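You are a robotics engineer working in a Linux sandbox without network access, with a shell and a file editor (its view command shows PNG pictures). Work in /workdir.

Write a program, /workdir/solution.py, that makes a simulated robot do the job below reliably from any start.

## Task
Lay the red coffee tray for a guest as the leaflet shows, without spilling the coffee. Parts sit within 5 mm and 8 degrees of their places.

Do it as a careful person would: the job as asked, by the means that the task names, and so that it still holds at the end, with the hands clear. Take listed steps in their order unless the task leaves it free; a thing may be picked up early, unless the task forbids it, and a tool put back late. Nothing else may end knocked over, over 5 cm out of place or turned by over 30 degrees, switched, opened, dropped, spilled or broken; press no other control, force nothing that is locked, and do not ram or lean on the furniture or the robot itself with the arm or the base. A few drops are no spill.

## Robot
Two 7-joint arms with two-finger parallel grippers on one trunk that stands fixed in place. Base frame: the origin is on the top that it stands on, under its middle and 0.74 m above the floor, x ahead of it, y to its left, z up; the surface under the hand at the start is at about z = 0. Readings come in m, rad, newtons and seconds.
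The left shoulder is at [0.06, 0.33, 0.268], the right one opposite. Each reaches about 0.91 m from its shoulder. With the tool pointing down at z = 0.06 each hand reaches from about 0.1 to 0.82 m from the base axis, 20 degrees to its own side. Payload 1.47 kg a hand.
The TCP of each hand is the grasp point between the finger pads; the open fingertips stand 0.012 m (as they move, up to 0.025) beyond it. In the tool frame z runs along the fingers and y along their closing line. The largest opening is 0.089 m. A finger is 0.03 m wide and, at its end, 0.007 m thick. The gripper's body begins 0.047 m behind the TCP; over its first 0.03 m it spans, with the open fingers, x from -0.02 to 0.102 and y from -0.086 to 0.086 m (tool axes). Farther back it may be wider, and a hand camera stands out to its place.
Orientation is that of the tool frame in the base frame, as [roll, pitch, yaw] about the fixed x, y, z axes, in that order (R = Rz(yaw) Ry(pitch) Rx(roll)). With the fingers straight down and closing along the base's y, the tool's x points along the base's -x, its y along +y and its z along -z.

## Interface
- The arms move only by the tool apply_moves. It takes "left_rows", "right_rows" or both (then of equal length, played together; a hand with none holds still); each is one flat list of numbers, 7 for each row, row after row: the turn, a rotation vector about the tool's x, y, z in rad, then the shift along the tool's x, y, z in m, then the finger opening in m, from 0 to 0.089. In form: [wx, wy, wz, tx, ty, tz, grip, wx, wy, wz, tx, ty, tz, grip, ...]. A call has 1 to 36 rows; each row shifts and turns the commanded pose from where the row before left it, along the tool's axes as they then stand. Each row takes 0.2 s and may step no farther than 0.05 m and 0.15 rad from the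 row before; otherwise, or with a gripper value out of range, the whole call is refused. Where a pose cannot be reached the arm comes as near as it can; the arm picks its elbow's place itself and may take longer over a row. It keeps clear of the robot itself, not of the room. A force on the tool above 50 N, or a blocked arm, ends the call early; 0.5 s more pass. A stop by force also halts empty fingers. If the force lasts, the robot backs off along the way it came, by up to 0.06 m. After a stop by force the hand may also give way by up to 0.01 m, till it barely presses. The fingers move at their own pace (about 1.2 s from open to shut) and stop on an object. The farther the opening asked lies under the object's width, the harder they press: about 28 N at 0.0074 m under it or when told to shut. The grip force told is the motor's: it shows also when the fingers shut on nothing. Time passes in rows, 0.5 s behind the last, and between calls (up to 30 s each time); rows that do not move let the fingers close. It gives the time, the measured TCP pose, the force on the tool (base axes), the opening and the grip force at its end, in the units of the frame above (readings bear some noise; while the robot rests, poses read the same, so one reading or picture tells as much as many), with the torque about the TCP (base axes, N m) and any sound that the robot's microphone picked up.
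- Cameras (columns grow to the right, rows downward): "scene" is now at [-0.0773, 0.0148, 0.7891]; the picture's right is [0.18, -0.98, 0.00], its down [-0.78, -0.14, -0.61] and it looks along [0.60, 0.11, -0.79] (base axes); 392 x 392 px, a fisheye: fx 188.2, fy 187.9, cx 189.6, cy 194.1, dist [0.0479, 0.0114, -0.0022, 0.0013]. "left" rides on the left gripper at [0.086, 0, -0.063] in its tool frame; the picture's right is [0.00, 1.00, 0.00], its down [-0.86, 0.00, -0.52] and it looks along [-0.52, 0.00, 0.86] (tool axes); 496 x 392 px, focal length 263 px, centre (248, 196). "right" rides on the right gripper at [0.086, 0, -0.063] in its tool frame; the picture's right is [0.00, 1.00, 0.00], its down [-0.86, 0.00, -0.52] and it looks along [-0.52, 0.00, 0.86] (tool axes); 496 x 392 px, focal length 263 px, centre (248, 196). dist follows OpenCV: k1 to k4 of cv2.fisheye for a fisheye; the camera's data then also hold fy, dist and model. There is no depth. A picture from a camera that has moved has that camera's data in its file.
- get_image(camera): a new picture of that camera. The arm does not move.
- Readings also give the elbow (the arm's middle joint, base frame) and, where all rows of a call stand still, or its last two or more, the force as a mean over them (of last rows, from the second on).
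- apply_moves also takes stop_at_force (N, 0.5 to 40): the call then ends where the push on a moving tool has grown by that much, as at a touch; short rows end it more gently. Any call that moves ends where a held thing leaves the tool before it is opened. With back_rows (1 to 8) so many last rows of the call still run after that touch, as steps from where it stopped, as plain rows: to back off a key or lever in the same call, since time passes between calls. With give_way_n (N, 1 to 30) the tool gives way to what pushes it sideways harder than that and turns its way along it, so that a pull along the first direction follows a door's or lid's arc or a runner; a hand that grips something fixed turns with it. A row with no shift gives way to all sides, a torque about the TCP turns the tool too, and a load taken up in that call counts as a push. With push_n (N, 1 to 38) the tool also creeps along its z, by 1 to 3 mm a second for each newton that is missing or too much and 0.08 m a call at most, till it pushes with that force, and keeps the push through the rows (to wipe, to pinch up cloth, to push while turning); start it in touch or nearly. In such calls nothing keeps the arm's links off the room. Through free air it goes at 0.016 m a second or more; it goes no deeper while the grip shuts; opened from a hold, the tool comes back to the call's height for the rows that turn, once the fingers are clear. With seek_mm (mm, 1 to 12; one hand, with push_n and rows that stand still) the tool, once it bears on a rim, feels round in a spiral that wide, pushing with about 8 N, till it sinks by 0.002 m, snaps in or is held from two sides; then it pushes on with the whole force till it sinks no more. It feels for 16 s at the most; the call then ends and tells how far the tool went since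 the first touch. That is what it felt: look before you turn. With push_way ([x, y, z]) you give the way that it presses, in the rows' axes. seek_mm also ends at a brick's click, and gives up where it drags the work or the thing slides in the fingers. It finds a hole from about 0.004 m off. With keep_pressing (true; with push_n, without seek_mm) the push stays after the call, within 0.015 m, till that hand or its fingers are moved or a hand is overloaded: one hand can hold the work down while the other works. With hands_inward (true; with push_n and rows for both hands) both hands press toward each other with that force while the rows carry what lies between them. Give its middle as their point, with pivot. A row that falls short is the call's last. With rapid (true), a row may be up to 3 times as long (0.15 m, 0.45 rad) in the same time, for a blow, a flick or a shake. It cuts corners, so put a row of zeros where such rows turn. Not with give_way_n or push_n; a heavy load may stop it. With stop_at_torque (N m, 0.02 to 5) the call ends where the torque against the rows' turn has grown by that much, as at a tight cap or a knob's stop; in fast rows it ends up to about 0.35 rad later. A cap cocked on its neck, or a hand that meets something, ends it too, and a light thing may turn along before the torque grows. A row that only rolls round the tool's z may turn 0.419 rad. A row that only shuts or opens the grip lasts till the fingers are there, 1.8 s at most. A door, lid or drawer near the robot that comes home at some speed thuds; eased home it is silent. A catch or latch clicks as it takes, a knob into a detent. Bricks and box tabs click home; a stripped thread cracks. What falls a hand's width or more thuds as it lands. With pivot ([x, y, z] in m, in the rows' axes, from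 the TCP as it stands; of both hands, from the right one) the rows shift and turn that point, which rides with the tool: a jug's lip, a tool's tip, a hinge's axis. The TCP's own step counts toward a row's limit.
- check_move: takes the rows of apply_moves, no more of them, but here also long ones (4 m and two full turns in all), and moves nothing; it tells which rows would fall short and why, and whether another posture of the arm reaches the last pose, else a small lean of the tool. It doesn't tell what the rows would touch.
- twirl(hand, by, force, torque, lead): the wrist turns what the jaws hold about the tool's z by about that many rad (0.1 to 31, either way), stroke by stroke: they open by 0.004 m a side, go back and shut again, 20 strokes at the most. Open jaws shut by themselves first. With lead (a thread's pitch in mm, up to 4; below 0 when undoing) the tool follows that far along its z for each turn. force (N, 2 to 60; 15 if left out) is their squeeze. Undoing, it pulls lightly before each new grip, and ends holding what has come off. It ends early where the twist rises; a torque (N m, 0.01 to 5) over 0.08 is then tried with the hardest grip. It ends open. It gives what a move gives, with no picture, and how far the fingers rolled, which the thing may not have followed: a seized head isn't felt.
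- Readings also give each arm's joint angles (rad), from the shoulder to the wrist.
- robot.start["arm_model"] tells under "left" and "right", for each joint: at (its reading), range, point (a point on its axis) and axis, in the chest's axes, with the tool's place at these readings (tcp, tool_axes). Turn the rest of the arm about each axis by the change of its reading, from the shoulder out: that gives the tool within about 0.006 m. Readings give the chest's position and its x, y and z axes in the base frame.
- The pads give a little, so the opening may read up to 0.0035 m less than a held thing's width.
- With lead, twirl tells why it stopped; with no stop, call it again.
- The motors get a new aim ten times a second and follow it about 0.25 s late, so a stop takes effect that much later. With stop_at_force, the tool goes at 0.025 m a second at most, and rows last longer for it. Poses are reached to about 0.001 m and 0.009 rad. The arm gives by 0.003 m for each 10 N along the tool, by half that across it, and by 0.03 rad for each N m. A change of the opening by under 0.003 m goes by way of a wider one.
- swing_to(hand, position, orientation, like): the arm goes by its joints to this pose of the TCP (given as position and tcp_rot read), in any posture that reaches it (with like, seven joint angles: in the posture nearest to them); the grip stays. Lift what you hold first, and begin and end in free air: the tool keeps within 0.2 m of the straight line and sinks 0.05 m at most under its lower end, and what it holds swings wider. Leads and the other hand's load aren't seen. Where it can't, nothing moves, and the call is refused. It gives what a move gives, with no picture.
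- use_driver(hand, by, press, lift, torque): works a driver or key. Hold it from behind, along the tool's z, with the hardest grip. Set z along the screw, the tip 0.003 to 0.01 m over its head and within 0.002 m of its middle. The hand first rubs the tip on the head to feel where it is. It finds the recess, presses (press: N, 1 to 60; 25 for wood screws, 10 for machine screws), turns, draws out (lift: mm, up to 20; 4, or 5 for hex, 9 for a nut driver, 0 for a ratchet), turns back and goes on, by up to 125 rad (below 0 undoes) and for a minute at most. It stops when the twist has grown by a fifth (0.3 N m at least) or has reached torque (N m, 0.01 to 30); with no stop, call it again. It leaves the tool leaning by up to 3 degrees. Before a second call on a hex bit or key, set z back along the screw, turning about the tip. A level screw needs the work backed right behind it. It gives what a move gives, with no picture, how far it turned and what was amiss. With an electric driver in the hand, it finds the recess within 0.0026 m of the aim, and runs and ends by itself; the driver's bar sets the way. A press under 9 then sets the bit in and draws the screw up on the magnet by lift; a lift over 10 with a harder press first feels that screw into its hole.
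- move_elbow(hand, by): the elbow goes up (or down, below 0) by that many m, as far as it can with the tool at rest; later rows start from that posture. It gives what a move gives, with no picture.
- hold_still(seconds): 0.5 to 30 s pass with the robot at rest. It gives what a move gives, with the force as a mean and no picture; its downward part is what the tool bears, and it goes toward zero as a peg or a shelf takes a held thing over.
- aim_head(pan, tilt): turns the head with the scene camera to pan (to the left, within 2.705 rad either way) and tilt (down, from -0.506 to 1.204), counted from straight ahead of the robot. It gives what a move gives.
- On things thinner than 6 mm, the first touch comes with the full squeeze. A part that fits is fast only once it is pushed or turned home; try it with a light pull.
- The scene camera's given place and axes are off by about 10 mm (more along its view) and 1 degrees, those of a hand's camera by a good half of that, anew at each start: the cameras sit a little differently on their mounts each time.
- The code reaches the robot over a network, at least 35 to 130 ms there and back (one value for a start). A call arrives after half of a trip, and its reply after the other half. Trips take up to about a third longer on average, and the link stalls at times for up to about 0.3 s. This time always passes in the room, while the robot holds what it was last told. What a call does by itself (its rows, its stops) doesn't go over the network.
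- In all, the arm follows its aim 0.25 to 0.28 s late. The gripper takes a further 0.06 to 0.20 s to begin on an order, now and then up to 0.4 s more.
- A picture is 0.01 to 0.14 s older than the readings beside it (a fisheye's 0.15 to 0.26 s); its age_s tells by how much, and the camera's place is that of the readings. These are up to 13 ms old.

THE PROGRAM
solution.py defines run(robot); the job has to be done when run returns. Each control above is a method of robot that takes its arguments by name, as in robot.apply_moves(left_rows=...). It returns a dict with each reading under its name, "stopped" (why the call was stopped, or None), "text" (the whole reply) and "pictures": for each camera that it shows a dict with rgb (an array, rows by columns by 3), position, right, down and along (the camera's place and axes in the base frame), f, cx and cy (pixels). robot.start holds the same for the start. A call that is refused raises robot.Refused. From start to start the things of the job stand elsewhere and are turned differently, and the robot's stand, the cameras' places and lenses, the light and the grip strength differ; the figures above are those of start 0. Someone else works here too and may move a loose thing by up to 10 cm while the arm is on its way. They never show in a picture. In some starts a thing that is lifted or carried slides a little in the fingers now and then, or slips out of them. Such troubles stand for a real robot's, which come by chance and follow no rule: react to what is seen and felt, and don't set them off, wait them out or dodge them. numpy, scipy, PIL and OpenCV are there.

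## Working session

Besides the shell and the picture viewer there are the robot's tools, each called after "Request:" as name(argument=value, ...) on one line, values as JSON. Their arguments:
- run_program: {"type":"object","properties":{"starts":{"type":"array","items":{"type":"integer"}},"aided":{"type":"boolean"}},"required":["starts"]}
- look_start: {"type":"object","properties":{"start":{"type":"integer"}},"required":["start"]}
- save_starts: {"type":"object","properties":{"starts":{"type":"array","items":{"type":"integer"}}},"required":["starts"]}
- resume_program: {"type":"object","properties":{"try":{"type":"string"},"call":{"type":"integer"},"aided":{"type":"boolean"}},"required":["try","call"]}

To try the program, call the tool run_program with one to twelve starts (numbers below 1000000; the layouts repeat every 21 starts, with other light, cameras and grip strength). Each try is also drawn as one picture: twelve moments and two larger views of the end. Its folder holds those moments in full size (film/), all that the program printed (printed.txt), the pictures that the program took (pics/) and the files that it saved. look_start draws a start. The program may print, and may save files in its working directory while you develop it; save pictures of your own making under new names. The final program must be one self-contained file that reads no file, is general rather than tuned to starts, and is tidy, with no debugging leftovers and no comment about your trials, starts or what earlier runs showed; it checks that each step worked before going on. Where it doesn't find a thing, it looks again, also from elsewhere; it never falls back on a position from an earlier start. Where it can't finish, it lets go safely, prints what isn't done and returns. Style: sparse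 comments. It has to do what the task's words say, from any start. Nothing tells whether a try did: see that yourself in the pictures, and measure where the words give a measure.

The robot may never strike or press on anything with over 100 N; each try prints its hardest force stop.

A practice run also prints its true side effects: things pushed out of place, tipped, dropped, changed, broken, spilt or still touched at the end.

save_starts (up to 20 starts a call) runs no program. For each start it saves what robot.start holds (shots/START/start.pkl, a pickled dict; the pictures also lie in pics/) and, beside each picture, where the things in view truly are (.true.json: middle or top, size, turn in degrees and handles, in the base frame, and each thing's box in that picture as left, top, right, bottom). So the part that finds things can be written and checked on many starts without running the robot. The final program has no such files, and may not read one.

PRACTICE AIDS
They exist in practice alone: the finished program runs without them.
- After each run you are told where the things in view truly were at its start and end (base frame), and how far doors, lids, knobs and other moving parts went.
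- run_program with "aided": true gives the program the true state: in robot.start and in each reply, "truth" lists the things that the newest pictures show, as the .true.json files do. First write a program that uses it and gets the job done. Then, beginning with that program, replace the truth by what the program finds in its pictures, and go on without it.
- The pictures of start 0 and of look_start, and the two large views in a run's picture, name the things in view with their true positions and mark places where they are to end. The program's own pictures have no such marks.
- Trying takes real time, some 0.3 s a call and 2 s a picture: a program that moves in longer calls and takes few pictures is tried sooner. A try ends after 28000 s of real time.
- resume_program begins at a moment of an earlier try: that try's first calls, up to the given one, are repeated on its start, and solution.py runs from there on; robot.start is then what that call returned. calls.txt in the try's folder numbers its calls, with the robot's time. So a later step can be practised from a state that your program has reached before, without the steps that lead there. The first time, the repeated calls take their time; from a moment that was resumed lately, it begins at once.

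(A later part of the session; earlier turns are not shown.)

Request:
run_program(starts=[1,2,3,4,5,6,7,8], aided=true)

```text
start 1: the program ran to its end; ended at 213 s after 168 calls; force stops 0; side effects: none; picture: runs/011_start1/film.png
truly, at the start (base frame, m): coffee tray middle [0.451, -0.088, 0.013], turned 55.0 degrees; guest saucer middle [0.542, -0.314, 0.016], turned 95.0 degrees; guest cup middle [0.403, -0.399, 0.039], turned -73.0 degrees; little milk pot middle [0.335, 0.316, 0.024], turned 91.0 degrees; little sugar pot middle [0.496, 0.092, 0.017], turned 161.0 degrees; birch stirrer middle [0.576, 0.235, 0.02], turned 81.0 degrees; sugar tray middle [0.522, 0.243, 0.013], turned 81.0 degrees; china tray middle [0.454, -0.365, 0.006], turned 95.0 degrees; coffee service leaflet middle [0.178, 0.045, 0.133], turned 90.0 degrees
truly, at the end (base frame, m): coffee tray middle [0.451, -0.088, 0.013], turned 55.0 degrees; guest saucer middle [0.42, -0.098, 0.015], turned 85.0 degrees; guest cup middle [0.432, -0.095, 0.045], turned 15.0 degrees; little milk pot middle [0.444, 0.001, 0.029], turned 54.0 degrees; little sugar pot middle [0.5, -0.039, 0.022], turned 154.0 degrees; birch stirrer middle [0.504, -0.126, 0.02], turned 55.0 degrees; china tray middle [0.455, -0.365, 0.006], turned 95.0 degrees; sugar tray middle [0.522, 0.243, 0.013], turned 81.0 degrees; mooncake middle [0.398, 0.778, 0.017], turned -90.0 degrees; mooncake middle [0.314, 0.778, 0.017], turned -67.0 degrees
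saucer right off [2.  1.7 1. ] 0.0 2
cup right off [-0.1 -0.2  1.5] 0.0 0
milk right off [0.9 0.8 0. ] -1.0 0
sugar right off [ 0.2 -0.  -0. ] 0.0 0
stirrer left off [-0.7  0.8  0. ] 0.0 0
leaflet moved [0. 0. 0.]

start 2: the program ran to its end; ended at 229 s after 167 calls; force stops 0; side effects: none; picture: runs/011_start2/film.png
truly, at the start (base frame, m): coffee tray middle [0.532, 0.069, 0.013], turned -84.0 degrees; guest saucer middle [0.51, -0.155, 0.015], turned 95.0 degrees; guest cup middle [0.399, -0.241, 0.039], turned 111.0 degrees; little milk pot middle [0.393, 0.378, 0.029], turned -88.0 degrees; little sugar pot middle [0.29, 0.113, 0.017], turned 177.0 degrees; birch stirrer middle [0.513, 0.362, 0.02], turned 110.0 degrees; china tray middle [0.474, -0.221, 0.006], turned 111.0 degrees; coffee service leaflet middle [0.157, 0.007, 0.133], turned 90.0 degrees; sugar tray middle [0.461, 0.344, 0.013], turned 110.0 degrees
truly, at the end (base frame, m): coffee tray middle [0.532, 0.069, 0.013], turned -84.0 degrees; guest saucer middle [0.545, 0.101, 0.015], turned 134.0 degrees; guest cup middle [0.538, 0.091, 0.045], turned -124.0 degrees; little milk pot middle [0.454, 0.333, 0.029], turned -87.0 degrees; little sugar pot middle [0.528, 0.0, 0.022], turned 116.0 degrees; birch stirrer middle [0.466, 0.062, 0.02], turned -84.0 degrees; sugar tray middle [0.461, 0.344, 0.013], turned 110.0 degrees; china tray middle [0.475, -0.221, 0.006], turned 111.0 degrees
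saucer right off [-2.5 -1.7  1. ] -0.0 2
cup left off [-1.1 -0.8  1.5] 0.0 0
milk left off [-338.7 -106.     0. ] -3.0 0
sugar right off [ 0.2  0.8 -0. ] -0.0 0
stirrer left off [ 0.1 -0.4  0. ] 0.0 0
leaflet moved [0.    0.001 0.   ]

start 3: the program ran to its end; ended at 227 s after 173 calls; force stops 0; side effects: none; picture: runs/011_start3/film.png
truly, at the start (base frame, m): coffee tray middle [0.497, -0.072, 0.013], turned 92.0 degrees; guest saucer middle [0.532, -0.379, 0.016], turned -167.0 degrees; guest cup middle [0.357, -0.394, 0.039], turned -44.0 degrees; little milk pot middle [0.52, 0.296, 0.029], turned -95.0 degrees; little sugar pot middle [0.333, 0.14, 0.017], turned 75.0 degrees; birch stirrer middle [0.575, 0.255, 0.02], turned 82.0 degrees; china tray middle [0.445, -0.327, 0.006], turned 91.0 degrees; coffee service leaflet middle [0.169, -0.033, 0.133], turned 91.0 degrees; sugar tray middle [0.521, 0.263, 0.013], turned 82.0 degrees
truly, at the end (base frame, m): coffee tray middle [0.497, -0.072, 0.013], turned 92.0 degrees; guest saucer middle [0.512, -0.271, 0.016], turned -151.0 degrees; guest cup middle [0.521, -0.264, 0.046], turned 53.0 degrees; little milk pot middle [0.439, -0.006, 0.029], turned 92.0 degrees; little sugar pot middle [0.507, -0.004, 0.022], turned 48.0 degrees; birch stirrer middle [0.564, -0.07, 0.02], turned -88.0 degrees; china tray middle [0.444, -0.327, 0.006], turned 91.0 degrees; sugar tray middle [0.521, 0.263, 0.013], turned 82.0 degrees; mooncake middle [0.398, 0.778, 0.017], turned -90.0 degrees; mooncake middle [0.314, 0.778, 0.017], turned -67.0 degrees
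saucer right off [-171.4  -26.     1. ] 0.0 2
cup right off [-1.4 -3.   2.5] 1.0 2
milk left off [-0.  -0.3  0. ] 0.0 0
sugar right off [-0.4 -0.4 -0. ] -0.0 0
stirrer left off [-0.3 -1.   0. ] 0.0 0
leaflet moved [0.001 0.    0.   ]

start 4: the program ran to its end; ended at 236 s after 179 calls; force stops 0; side effects: none; picture: runs/011_start4/film.png
truly, at the start (base frame, m): coffee tray middle [0.454, 0.001, 0.013], turned -57.0 degrees; guest saucer middle [0.543, -0.267, 0.015], turned 101.0 degrees; guest cup middle [0.392, -0.286, 0.039], turned 34.0 degrees; little milk pot middle [0.413, 0.441, 0.029], turned -41.0 degrees; little sugar pot middle [0.365, 0.342, 0.022], turned -99.0 degrees; birch stirrer middle [0.488, 0.396, 0.02], turned 120.0 degrees; china tray middle [0.482, -0.279, 0.006], turned 101.0 degrees; sugar tray middle [0.44, 0.369, 0.013], turned 120.0 degrees; coffee service leaflet middle [0.173, 0.043, 0.133], turned 86.0 degrees
truly, at the end (base frame, m): coffee tray middle [0.454, 0.001, 0.013], turned -57.0 degrees; guest saucer middle [0.454, 0.034, 0.015], turned 123.0 degrees; guest cup middle [0.452, 0.022, 0.044], turned -97.0 degrees; little milk pot middle [0.538, -0.026, 0.029], turned -57.0 degrees; little sugar pot middle [0.48, -0.063, 0.022], turned -138.0 degrees; birch stirrer middle [0.399, -0.035, 0.02], turned -57.0 degrees; sugar tray middle [0.44, 0.368, 0.013], turned 120.0 degrees; china tray middle [0.482, -0.279, 0.006], turned 101.0 degrees
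saucer right off [ 0.3 -0.  -0. ] -0.0 0
cup right off [-0.3 -0.5  0.5] 0.0 0
milk left off [ 0.4 -0.3  0. ] 0.0 0
sugar left off [-0.2 -1.1 -0. ] -0.0 0
stirrer left off [0.2 0.3 0. ] 0.0 0
leaflet moved [0. 0. 0.]

start 5: the program ran to its end; ended at 227 s after 173 calls; force stops 0; side effects: none; picture: runs/011_start5/film.png
truly, at the start (base frame, m): coffee tray middle [0.534, 0.0, 0.013], turned 1.0 degrees; guest saucer middle [0.536, -0.291, 0.015], turned -167.0 degrees; guest cup middle [0.398, -0.221, 0.039], turned -91.0 degrees; little milk pot middle [0.307, 0.219, 0.024], turned -51.0 degrees; little sugar pot middle [0.59, 0.364, 0.017], turned -76.0 degrees; birch stirrer middle [0.562, 0.224, 0.02], turned 90.0 degrees; china tray middle [0.468, -0.249, 0.006], turned 93.0 degrees; sugar tray middle [0.507, 0.224, 0.013], turned 90.0 degrees; coffee service leaflet middle [0.188, -0.035, 0.133], turned 92.0 degrees
truly, at the end (base frame, m): coffee tray middle [0.534, 0.0, 0.013], turned 1.0 degrees; guest saucer middle [0.507, 0.015, 0.015], turned 21.0 degrees; guest cup middle [0.517, 0.006, 0.045], turned -40.0 degrees; little milk pot middle [0.602, 0.056, 0.029], turned 1.0 degrees; little sugar pot middle [0.602, -0.012, 0.022], turned -129.0 degrees; birch stirrer middle [0.536, -0.065, 0.02], turned 1.0 degrees; china tray middle [0.468, -0.249, 0.006], turned 93.0 degrees; sugar tray middle [0.507, 0.224, 0.013], turned 90.0 degrees
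saucer right off [ 1.3 -2.5 -0. ] 0.0 0
cup left off [ 0.9 -0.5  1.5] -1.0 0
milk right off [ 1.  -1.2  0. ] 0.0 0
sugar left off [-0.2 -1.2 -0. ] -0.0 0
stirrer left off [0.9 1.  0. ] 0.0 0
leaflet moved [ 0.009 -0.004  0.   ]

start 6: the program crashed; ended at 193 s after 151 calls; force stops 0; side effects: none; picture: runs/011_start6/film.png
truly, at the start (base frame, m): coffee tray middle [0.462, 0.139, 0.013], turned -92.0 degrees; guest saucer middle [0.548, -0.232, 0.015], turned -48.0 degrees; guest cup middle [0.401, -0.286, 0.039], turned 94.0 degrees; little milk pot middle [0.616, 0.236, 0.024], turned 93.0 degrees; little sugar pot middle [0.602, 0.112, 0.017], turned 16.0 degrees; birch stirrer middle [0.498, 0.366, 0.02], turned 83.0 degrees; sugar tray middle [0.444, 0.372, 0.013], turned 83.0 degrees; coffee service leaflet middle [0.172, 0.051, 0.133], turned 87.0 degrees; china tray middle [0.48, -0.287, 0.006], turned 94.0 degrees
truly, at the end (base frame, m): coffee tray middle [0.462, 0.139, 0.013], turned -92.0 degrees; guest saucer middle [0.482, 0.165, 0.015], turned -43.0 degrees; guest cup middle [0.473, 0.156, 0.045], turned -132.0 degrees; little milk pot middle [0.515, 0.069, 0.029], turned -92.0 degrees; little sugar pot middle [0.448, 0.072, 0.022], turned -2.0 degrees; birch stirrer middle [0.498, 0.366, 0.02], turned 83.0 degrees; coffee service leaflet middle [0.172, 0.051, 0.133], turned 87.0 degrees; sugar tray middle [0.444, 0.372, 0.013], turned 83.0 degrees; china tray middle [0.479, -0.287, 0.006], turned 94.0 degrees
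saucer right off [ 1.3  1.1 -0. ] 0.0 0
cup right off [ 0.2 -0.7  1.5] 0.0 0
milk left off [ 0.1 -0.6  0. ] 0.0 0
sugar left off [-0.6  0.3 -0. ] 0.0 0
Traceback (most recent call last):
  File "solution.py", line 571, in run
    Job(robot).run()
    ~~~~~~~~~~~~~~^^
  File "solution.py", line 559, in run
    self.lay(name)
    ~~~~~~~~^^^^^^
  File "solution.py", line 474, in lay
    plan = self.plan(name, goal)
  File "solution.py", line 465, in plan
    raise Trouble(f"no way to carry the {name}")
<run_path>.Trouble: no way to carry the stirrer

start 7: the program ran to its end; ended at 232 s after 174 calls; force stops 0; side effects: none; picture: runs/011_start7/film.png
truly, at the start (base frame, m): coffee tray middle [0.518, 0.105, 0.013], turned -89.0 degrees; guest saucer middle [0.565, -0.106, 0.016], turned -106.0 degrees; guest cup middle [0.38, -0.197, 0.04], turned 79.0 degrees; little milk pot middle [0.437, 0.358, 0.029], turned 88.0 degrees; little sugar pot middle [0.584, 0.298, 0.017], turned -180.0 degrees; birch stirrer middle [0.47, 0.369, 0.02], turned 94.0 degrees; china tray middle [0.476, -0.151, 0.006], turned 85.0 degrees; sugar tray middle [0.415, 0.365, 0.013], turned 94.0 degrees; coffee service leaflet middle [0.187, 0.03, 0.133], turned 93.0 degrees
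truly, at the end (base frame, m): coffee tray middle [0.518, 0.106, 0.013], turned -89.0 degrees; guest saucer middle [0.536, 0.135, 0.015], turned -99.0 degrees; guest cup middle [0.381, -0.198, 0.039], turned 78.0 degrees; little milk pot middle [0.576, 0.038, 0.029], turned -89.0 degrees; little sugar pot middle [0.506, 0.037, 0.022], turned 132.0 degrees; birch stirrer middle [0.451, 0.103, 0.02], turned 91.0 degrees; sugar tray middle [0.415, 0.365, 0.013], turned 94.0 degrees; china tray middle [0.476, -0.152, 0.006], turned 85.0 degrees
saucer right off [-1.7  0.5  0. ] -0.0 0
cup left off [367.5  94.8  -4.5] -153.0 0
milk left off [0.  0.8 0. ] 0.0 0
sugar left off [-0.2 -1.2 -0. ] -0.0 0
stirrer left off [ 0.8 -1.   0. ] 0.0 0
leaflet moved [0. 0. 0.]

start 8: the program ran to its end; ended at 230 s after 174 calls; force stops 0; side effects: none; picture: runs/011_start8/film.png
truly, at the start (base frame, m): coffee tray middle [0.491, 0.002, 0.013], turned -86.0 degrees; guest saucer middle [0.525, -0.311, 0.015], turned -15.0 degrees; guest cup middle [0.392, -0.211, 0.039], turned 108.0 degrees; little milk pot middle [0.303, 0.282, 0.024], turned 175.0 degrees; little sugar pot middle [0.6, 0.146, 0.017], turned 101.0 degrees; birch stirrer middle [0.509, 0.275, 0.02], turned 90.0 degrees; china tray middle [0.468, -0.267, 0.006], turned 72.0 degrees; sugar tray middle [0.454, 0.275, 0.013], turned 90.0 degrees; coffee service leaflet middle [0.179, -0.03, 0.133], turned 88.0 degrees
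truly, at the end (base frame, m): coffee tray middle [0.491, 0.002, 0.013], turned -86.0 degrees; guest saucer middle [0.509, 0.031, 0.015], turned 44.0 degrees; guest cup middle [0.502, 0.02, 0.045], turned -126.0 degrees; little milk pot middle [0.552, -0.063, 0.029], turned -86.0 degrees; little sugar pot middle [0.483, -0.066, 0.022], turned 74.0 degrees; birch stirrer middle [0.425, -0.002, 0.02], turned -86.0 degrees; china tray middle [0.468, -0.267, 0.006], turned 72.0 degrees; sugar tray middle [0.454, 0.275, 0.013], turned 90.0 degrees
saucer right off [ 0.3  2.  -0. ] 0.0 0
cup left off [0.5 0.8 1.5] 0.0 0
milk right off [1.1 0.3 0. ] 0.0 0
sugar left off [-0.7 -0.7 -0. ] 0.0 0
stirrer left off [-0.6 -0.1  0. ] 0.0 0
leaflet moved [0. 0. 0.]
```

```bash
cd /workdir; grep -n -A12 "milk held0" runs/011_start2/log.txt | cut -c1-260; echo; grep -B6 -A8 "milk held0" runs/011_start2/log.txt | head -8 | cut -c1-260; echo ---; grep -A22 "saucer held0" runs/011_start3/log.txt | cut -c1-300; echo ---; grep -B12 -A14 "cup held0" runs/011_start7/log.txt | cut -c1-300
```

```text
108:       picture 30 milk held0
109- 144.1 l play<move<lay                          p[0.3949 0.3779 0.1328] e[ 0.9 -0.5 -0.6] q[ 0.49 -0.37 -0.64  2.64 -0.3   0.83 -0.22] F[0.7 1.2 0.3] w0.0 g20.5 ([0.454, 0.333, 0.029], -87.0, 0) 
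110-       picture 31 milk held1
111- 149.3 l play<move<lay                          p[0.5948 0.0081 0.1336] e[-0.8  0.3  0.2] q[ 0.78  0.63 -0.32  1.46  0.21  1.08  0.17] F[-0.2 -0.5  0.9] w0.0 g20.7 ([0.454, 0.333, 0.029], -87.0, 0) 
112-       picture 32 milk held2
113- 152.1 l play<move<lay                          p[0.5953 0.0077 0.0518] e[-0.3 -0.1 -0.8] q[ 0.76  0.74 -0.28  1.52  0.24  0.91  0.15] F[-0.2  0.4 -0.8] w0.0 g20.1 ([0.454, 0.333, 0.029], -87.0, 0) 
114- 155.5 l play<feel<lay                          p[0.5953 0.0079 0.0334] e[-0.3  0.1 -1.2] q[ 0.75  0.78 -0.27  1.52  0.25  0.88  0.15] F[-0.3 -0.6  0.3] w0.0 g20.5 ([0.454, 0.333, 0.029], -87.0, 0) 
115- 157.0 l play<set_grip<lay                      p[0.5954 0.0076 0.0343] e[-0.2 -0.2 -0.3] q[ 0.75  0.78 -0.27  1.52  0.25  0.88  0.15] F[-0.1  0.1  1.4] w0.0461 g0.0 ([0.454, 0.333, 0.029], -87.0, 0) 
116- 159.2 l play<move<lay                          p[0.596  0.0086 0.0819] e[0.4 0.8 0.3] q[ 0.78  0.7  -0.32  1.5   0.25  0.98  0.14] F[-0.7  0.  -0.7] w0.0461 g0.1 ([0.454, 0.333, 0.029], -87.0, 0) 
117-       picture 33 milk left
118- 161.0 l play<move<lay                          p[0.5946 0.0074 0.141 ] e[-1.  -0.4 -0.6] q[ 0.79  0.62 -0.33  1.46  0.21  1.09  0.17] F[ 0.2 -0.4 -0.1] w0.0888 g0.0 ([0.454, 0.333, 0.029], -87.0, 0) 
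119-       picture 34 milk check
120-plan sugar right 1107 [ 0.919  1.     0.829  0.036 -1.065  0.111] [ 1.09  0.4   0.    2.13 -0.    0.61  1.49]

 134.9 l play<move<lay                          p[0.3918 0.3776 0.0896] e[-1.2 -0.4  0.2] q[ 0.5  -0.25 -0.67  2.7  -0.26  0.66 -0.26] F[-0.7  0.3  0.3] w0.0541 g0.0 ([0.445, 0.34, 0.029], -87.0, 0) 
 135.7 l play<set_grip<lay                      p[0.3917 0.3775 0.0892] e[-1.3 -0.5 -0.2] q[ 0.5  -0.25 -0.67  2.7  -0.26  0.66 -0.26] F[ 0.2 -0.1 -0.3] w0.0541 g0.0 ([0.454, 0.333, 0.029], -87.0, 0) 
 136.4 l play<settle<lay                        p[0.3927 0.3779 0.0893] e[-1.3 -0.5 -0.3] q[ 0.5  -0.24 -0.67  2.7  -0.26  0.66 -0.26] F[ 0.2 -0.1  0.2] w0.0541 g0.0 ([0.454, 0.333, 0.029], -87.0, 0) 
       picture 29 milk near
 139.3 l play<feel<lay                          p[0.3938 0.3786 0.0426] e[-0.2  0.2  0. ] q[ 0.56 -0.05 -0.72  2.72 -0.08  0.46 -0.39] F[-0.4 -0.3 -0.4] w0.0541 g0.1 ([0.454, 0.333, 0.029], -87.0, 0) 
 141.0 l play<set_grip<lay                      p[0.3938 0.3785 0.0426] e[-0.2  0.1  0. ] q[ 0.56 -0.05 -0.71  2.72 -0.08  0.46 -0.39] F[ 0.1  0.2 -0.1] w0.0 g20.4 ([0.454, 0.333, 0.029], -87.0, 0) 
       picture 30 milk held0
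 144.1 l play<move<lay                          p[0.3949 0.3779 0.1328] e[ 0.9 -0.5 -0.6] q[ 0.49 -0.37 -0.64  2.64 -0.3   0.83 -0.22] F[0.7 1.2 0.3] w0.0 g20.5 ([0.454, 0.333, 0.029], -87.0, 0) 
---
       picture 16 saucer held0
  80.5 r play<move<lay                          p[ 0.5401 -0.3092  0.0779] e[-0.7  0.  -0.4] q[ 0.39  0.53 -0.05  1.88 -0.72  1.26  0.89] F[-0.4  0.  -1.5] w0.0044 g22.7 ([0.532, -0.378, 0.047], -168.0, 12) 
       picture 17 saucer held1
  83.5 r play<move<lay                          p[ 0.4625 -0.0957  0.079 ] e[ 19.6 -54.4   0.7] q[ 0.7   0.48  0.16  1.98 -0.84  1.27  0.94] F[-1.1  1.1  0.1] w0.0001 g19.2 ([0.512, -0.271, 0.016], -151.0, 2) stopped in row 12 (right hand): the held thing left the tool; the commanded pose is now the
       picture 18 saucer held2
  85.8 r play<move<lay                          p[ 0.4442 -0.0431  0.064 ] e[ 1.3 -1.8 -0.6] q[ 0.78  0.54  0.2   1.92 -0.88  1.27  0.96] F[ 0.  -0.2 -0.2] w0.0001 g19.4 ([0.512, -0.271, 0.016], -151.0, 2) 
  86.6 r play<settle<lay                        p[ 0.4439 -0.0412  0.0653] e[ 1.7 -1.8  0.4] q[ 0.78  0.54  0.2   1.92 -0.88  1.28  0.96] F[0.7 0.9 0.3] w0.0001 g19.7 ([0.512, -0.271, 0.016], -151.0, 2) 
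  87.5 r play<settle<lay                        p[ 0.443  -0.0414  0.0641] e[ 1.2 -2.2 -0.2] q[ 0.78  0.54  0.2   1.92 -0.88  1.28  0.96] F[ 0.8  0.2 -0.4] w0.0001 g19.3 ([0.512, -0.271, 0.016], -151.0, 2) 
  88.2 r play<settle<lay                        p[ 0.4431 -0.0415  0.0642] e[ 1.  -2.8 -0.3] q[ 0.78  0.54  0.2   1.92 -0.88  1.28  0.96] F[-0.1  0.7  0. ] w0.0001 g19.2 ([0.512, -0.271, 0.016], -151.0, 2) 
  89.1 r play<settle<lay                        p[ 0.4439 -0.0402  0.0642] e[ 1.6 -2.  -0.5] q[ 0.78  0.55  0.2   1.92 -0.88  1.28  0.96] F[0.1 0.1 0.8] w0.0001 g18.6 ([0.512, -0.271, 0.016], -151.0, 2) 
  91.9 r play<feel<lay                          p[ 0.4443 -0.0404  0.0342] e[ 2.  -2.2 -0.5] q[ 0.79  0.61  0.18  1.9  -0.91  1.24  1.  ] F[0.4 0.3 0.4] w0.0001 g19.4 ([0.512, -0.271, 0.016], -151.0, 2) 
  93.3 r play<set_grip<lay                      p[ 0.4443 -0.0404  0.0342] e[ 2.  -2.2 -0.5] q[ 0.79  0.61  0.18  1.9  -0.91  1.24  1.  ] F[ 0.1  0.1 -0.4] w0.0179 g0.0 ([0.512, -0.271, 0.016], -151.0, 2) 
  95.1 r play<move<lay                          p[ 0.436  -0.0268  0.0496] e[ 2.2 -2.3 -0.1] q[ 0.81  0.6   0.2   1.88 -0.88  1.29  0.99] F[ 0.4  0.1 -0.4] w0.0179 g0.0 ([0.512, -0.271, 0.016], -151.0, 2) 
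  96.1 r play<move<lay                          p[ 0.4357 -0.0272  0.0608] e[ 1.9 -2.7 -0.9] q[ 0.81  0.57  0.21  1.88 -0.87  1.3   0.97] F[0.1 0.4 0.9] w0.0179 g0.1 ([0.512, -0.271, 0.016], -151.0, 2) 
       picture 19 saucer left
  97.4 r play<move<lay                          p[ 0.4355 -0.0266  0.122 ] e[ 1.7 -2.1  0.3] q[ 0.8   0.45  0.22  1.89 -0.83  1.38  0.88] F[ 0.2 -0.6 -1.1] w0.0838 g0.1 ([0.512, -0.271, 0.016], -151.0, 2) 
  98.4 r play<move<travel                       p[ 0.4352 -0.0267  0.1592] e[ 1.4 -2.2 -0.8] q[ 0.8   0.38  0.23  1.87 -0.8   1.44  0.82] F[0.3 0.2 0.4] w0.0886 g0.1 ([0.512, -0.271, 0.016], -151.0, 2) 
 101.5 r swing<travel<lay                       p[ 0.4816 -0.1137  0.1598] e[ 47.8 -89.2  -0.2] q[ 0.44  0.09  0.04  2.13 -0.    0.92 -1.22] F[ 0.7 -0.9  0.1] w0.0886 g0.0 ([0.512, -0.271, 0.016], -151.0, 2) 
 102.3 r play<move<travel                       p[ 0.4814 -0.1135  0.142 ] e[-0.3 -0.  -0. ] q[ 0.44  0.12  0.04  2.16 -0.01  0.87 -1.22] F[-0.7  1.1  0.5] w0.0886 g0.1 ([0.512, -0.271, 0.016], -151.0, 2) 
       picture 20 saucer check
plan cup right 12 [0.521 0.474 1.    0.014 1.676 0.095] [-0.19 -0.24 -0.    2.87 -0.    0.52  0.58]
 103.4 r play<move<travel                       p[ 0.4813 -0.1137  0.1597] e[-0.4 -0.2 -0.3] q[ 0.44  0.09  0.04  2.13 -0.01  0.92 -1.22] F[-1.1 -0.3  0.4] w0.0886 g0.1 ([0.357, -0.394, 0.039], -44.0, 0) 
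 106.3 r swing<travel<lay                       p[ 0.3478 -0.3854  0.1604] e[-133.9 -271.9    0.4] q[-0.19 -0.54 -0.01  2.74  0.    0.94  0.57] F[ 0.8  0.9 -0.3] w0.0886 g0.0 ([0.357, -0.394, 0.039], -44.0, 0) 
---
plan cup left 24 [1.063 1.    1.    0.039 2.653 0.095] [ 1.04  0.71 -0.    1.52 -0.    0.91 -0.72]
 101.5 r play<move<travel                       p[0.5422 0.1221 0.1617] e[1.6 0.8 1.7] q[ 0.74  0.74  0.03  1.17 -0.02  1.23 -1.21] F[0.2 0.3 0.5] w0.0888 g0.0 ([0.38, -0.197, 0.039], 79.0, 1) 
 104.4 r swing<travel<park                      p[ 0.4006 -0.4192  0.3   ] e[-140.  -540.5  140. ] q[-0.26 -0.44  0.    2.26 -0.    1.32 -0.26] F[-0.2  0.1  0.3] w0.0888 g0.0 ([0.38, -0.197, 0.039], 79.0, 1) 
 107.3 l swing<travel<lay                       p[ 0.3791 -0.2082  0.1603] e[ -20.9 -668.2 -139.7] q[ 1.04  0.59  0.    1.41 -0.    1.14 -0.72] F[ 0.9 -0.2  0. ] w0.0886 g0.2 ([0.38, -0.197, 0.039], 79.0, 1) 
 108.9 l play<move<travel                       p[ 0.3778 -0.2084  0.1498] e[0.2 0.9 0.3] q[ 1.04  0.6   0.    1.43 -0.    1.11 -0.72] F[-0.8  0.7 -0.9] w0.0886 g0.0 ([0.38, -0.197, 0.039], 79.0, 1) 
       picture 21 cup hover
 110.0 l play<move<lay                          p[ 0.3786 -0.2114  0.0977] e[ 1.  -2.1 -1.8] q[ 1.03  0.67  0.01  1.47 -0.01  1.   -0.72] F[0.7 0.2 0.2] w0.0886 g0.0 ([0.38, -0.197, 0.039], 79.0, 1) 
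 110.9 l play<set_grip<lay                      p[ 0.3784 -0.2111  0.0974] e[ 0.8 -1.8 -2.1] q[ 1.03  0.67  0.01  1.48 -0.01  1.   -0.72] F[-0.9  0.1 -0.3] w0.0886 g0.0 ([0.38, -0.197, 0.039], 79.0, 1) 
 111.8 l play<settle<lay                        p[ 0.3774 -0.209   0.0997] e[ 0.4 -1.2 -1.5] q[ 1.03  0.66  0.01  1.49 -0.01  1.   -0.72] F[ 0.9 -0.1 -0.3] w0.0886 g0.0 ([0.38, -0.197, 0.039], 79.0, 1) 
       picture 22 cup near
 114.5 l play<feel<lay                          p[ 0.3786 -0.208   0.0604] e[ 1.6 -0.2 -0.8] q[ 1.03  0.72  0.01  1.51 -0.01  0.92 -0.72] F[-0.2 -0.2  0. ] w0.0886 g0.0 ([0.38, -0.197, 0.039], 79.0, 1) 
 116.5 l play<set_grip<lay                      p[ 0.3782 -0.2084  0.0604] e[ 1.2 -0.6 -0.8] q[ 1.02  0.71  0.02  1.52 -0.01  0.91 -0.72] F[0.8 0.1 0.3] w0.0825 g27.4 ([0.381, -0.197, 0.039], 79.0, 0) 
       picture 23 cup held0
 119.2 l play<move<lay                          p[ 0.3764 -0.208   0.0957] e[-0.6 -0.2  0.7] q[ 1.02  0.65  0.02  1.51 -0.02  0.98 -0.71] F[ 0.2 -0.1 -0.6] w0.009 g1.4 ([0.381, -0.198, 0.039], 77.0, 0) stopped in row 5 (left hand): the held thing left the tool; the commanded pose is now the measured
       picture 24 cup held1
 126.0 l play<move<lay                          p[0.5355 0.1355 0.0954] e[0.4 1.  0.4] q[ 0.93  0.37 -0.57  2.04  0.28  0.81  1.09] F[-0.2  0.   0.1] w0.0 g21.2 ([0.381, -0.198, 0.039], 78.0, 0) 
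       picture 25 cup held2
 127.3 l play<move<lay                          p[0.5352 0.134  0.0757] e[ 0.1 -0.5  0.8] q[ 0.92  0.41 -0.55  2.05  0.3   0.76  1.07] F[ 0.1 -0.5  0.1] w0.0 g21.4 ([0.381, -0.198, 0.039], 78.0, 0) 
 130.6 l play<feel<lay                          p[0.5343 0.134  0.0571] e[-0.8 -0.5  0.2] q[ 0.9   0.45 -0.53  2.06  0.34  0.72  1.05] F[-0.8  0.1  0.3] w0.0 g20.8 ([0.381, -0.198, 0.039], 78.0, 0) 
 132.6 l play<set_grip<lay                      p[0.5345 0.1339 0.0573] e[-0.6 -0.6  0.4] q[ 0.9   0.45 -0.53  2.06  0.34  0.72  1.05] F[ 0.1 -0.8  0.2] w0.0887 g0.0 ([0.381, -0.198, 0.039], 78.0, 0) 
 134.7 l play<move<lay                          p[0.5351 0.1342 0.0974] e[ 0.  -0.3  0.5] q[ 0.92  0.36 -0.56  2.04  0.27  0.81  1.09] F[-0.3  0.1  0.9] w0.0887 g0.0 ([0.381, -0.198, 0.039], 78.0, 0) 
       picture 26 cup left
 136.1 l play<move<lay                          p[0.5334 0.1339 0.158 ] e[-1.7 -0.6  1.1] q[ 0.95  0.26 -0.6   1.98  0.17  0.95  1.16] F[-0.6  0.9  0. ] w0.0887 g0.1 ([0.381, -0.198, 0.039], 78.0, 0) 
       picture 27 cup check
plan milk left 5 [ 0.459  0.648  0.538  0.024 -3.089  0.078] [ 0.5   0.09 -0.56  2.58  0.1   0.49 -0.18]
 138.5 l swing<travel<lay                       p[0.4369 0.3577 0.1601] e[-98.2 223.2   3.2] q[ 0.51 -0.26 -0.57  2.48 -0.18  0.89  0.02] F[ 0.  -0.1 -0.1] w0.0887 g0.1 ([0.437, 0.358, 0.029], 88.0, 0) 
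 139.6 l play<move<travel                       p[0.4357 0.3576 0.131 ] e[-1.3 -0.4 -1.4] q[ 0.51 -0.2  -0.58  2.52 -0.15  0.79  0.  ] F[0.1 0.3 0.1] w0.0887 g0.1 ([0.437, 0.358, 0.029], 88.0, 0) 
```

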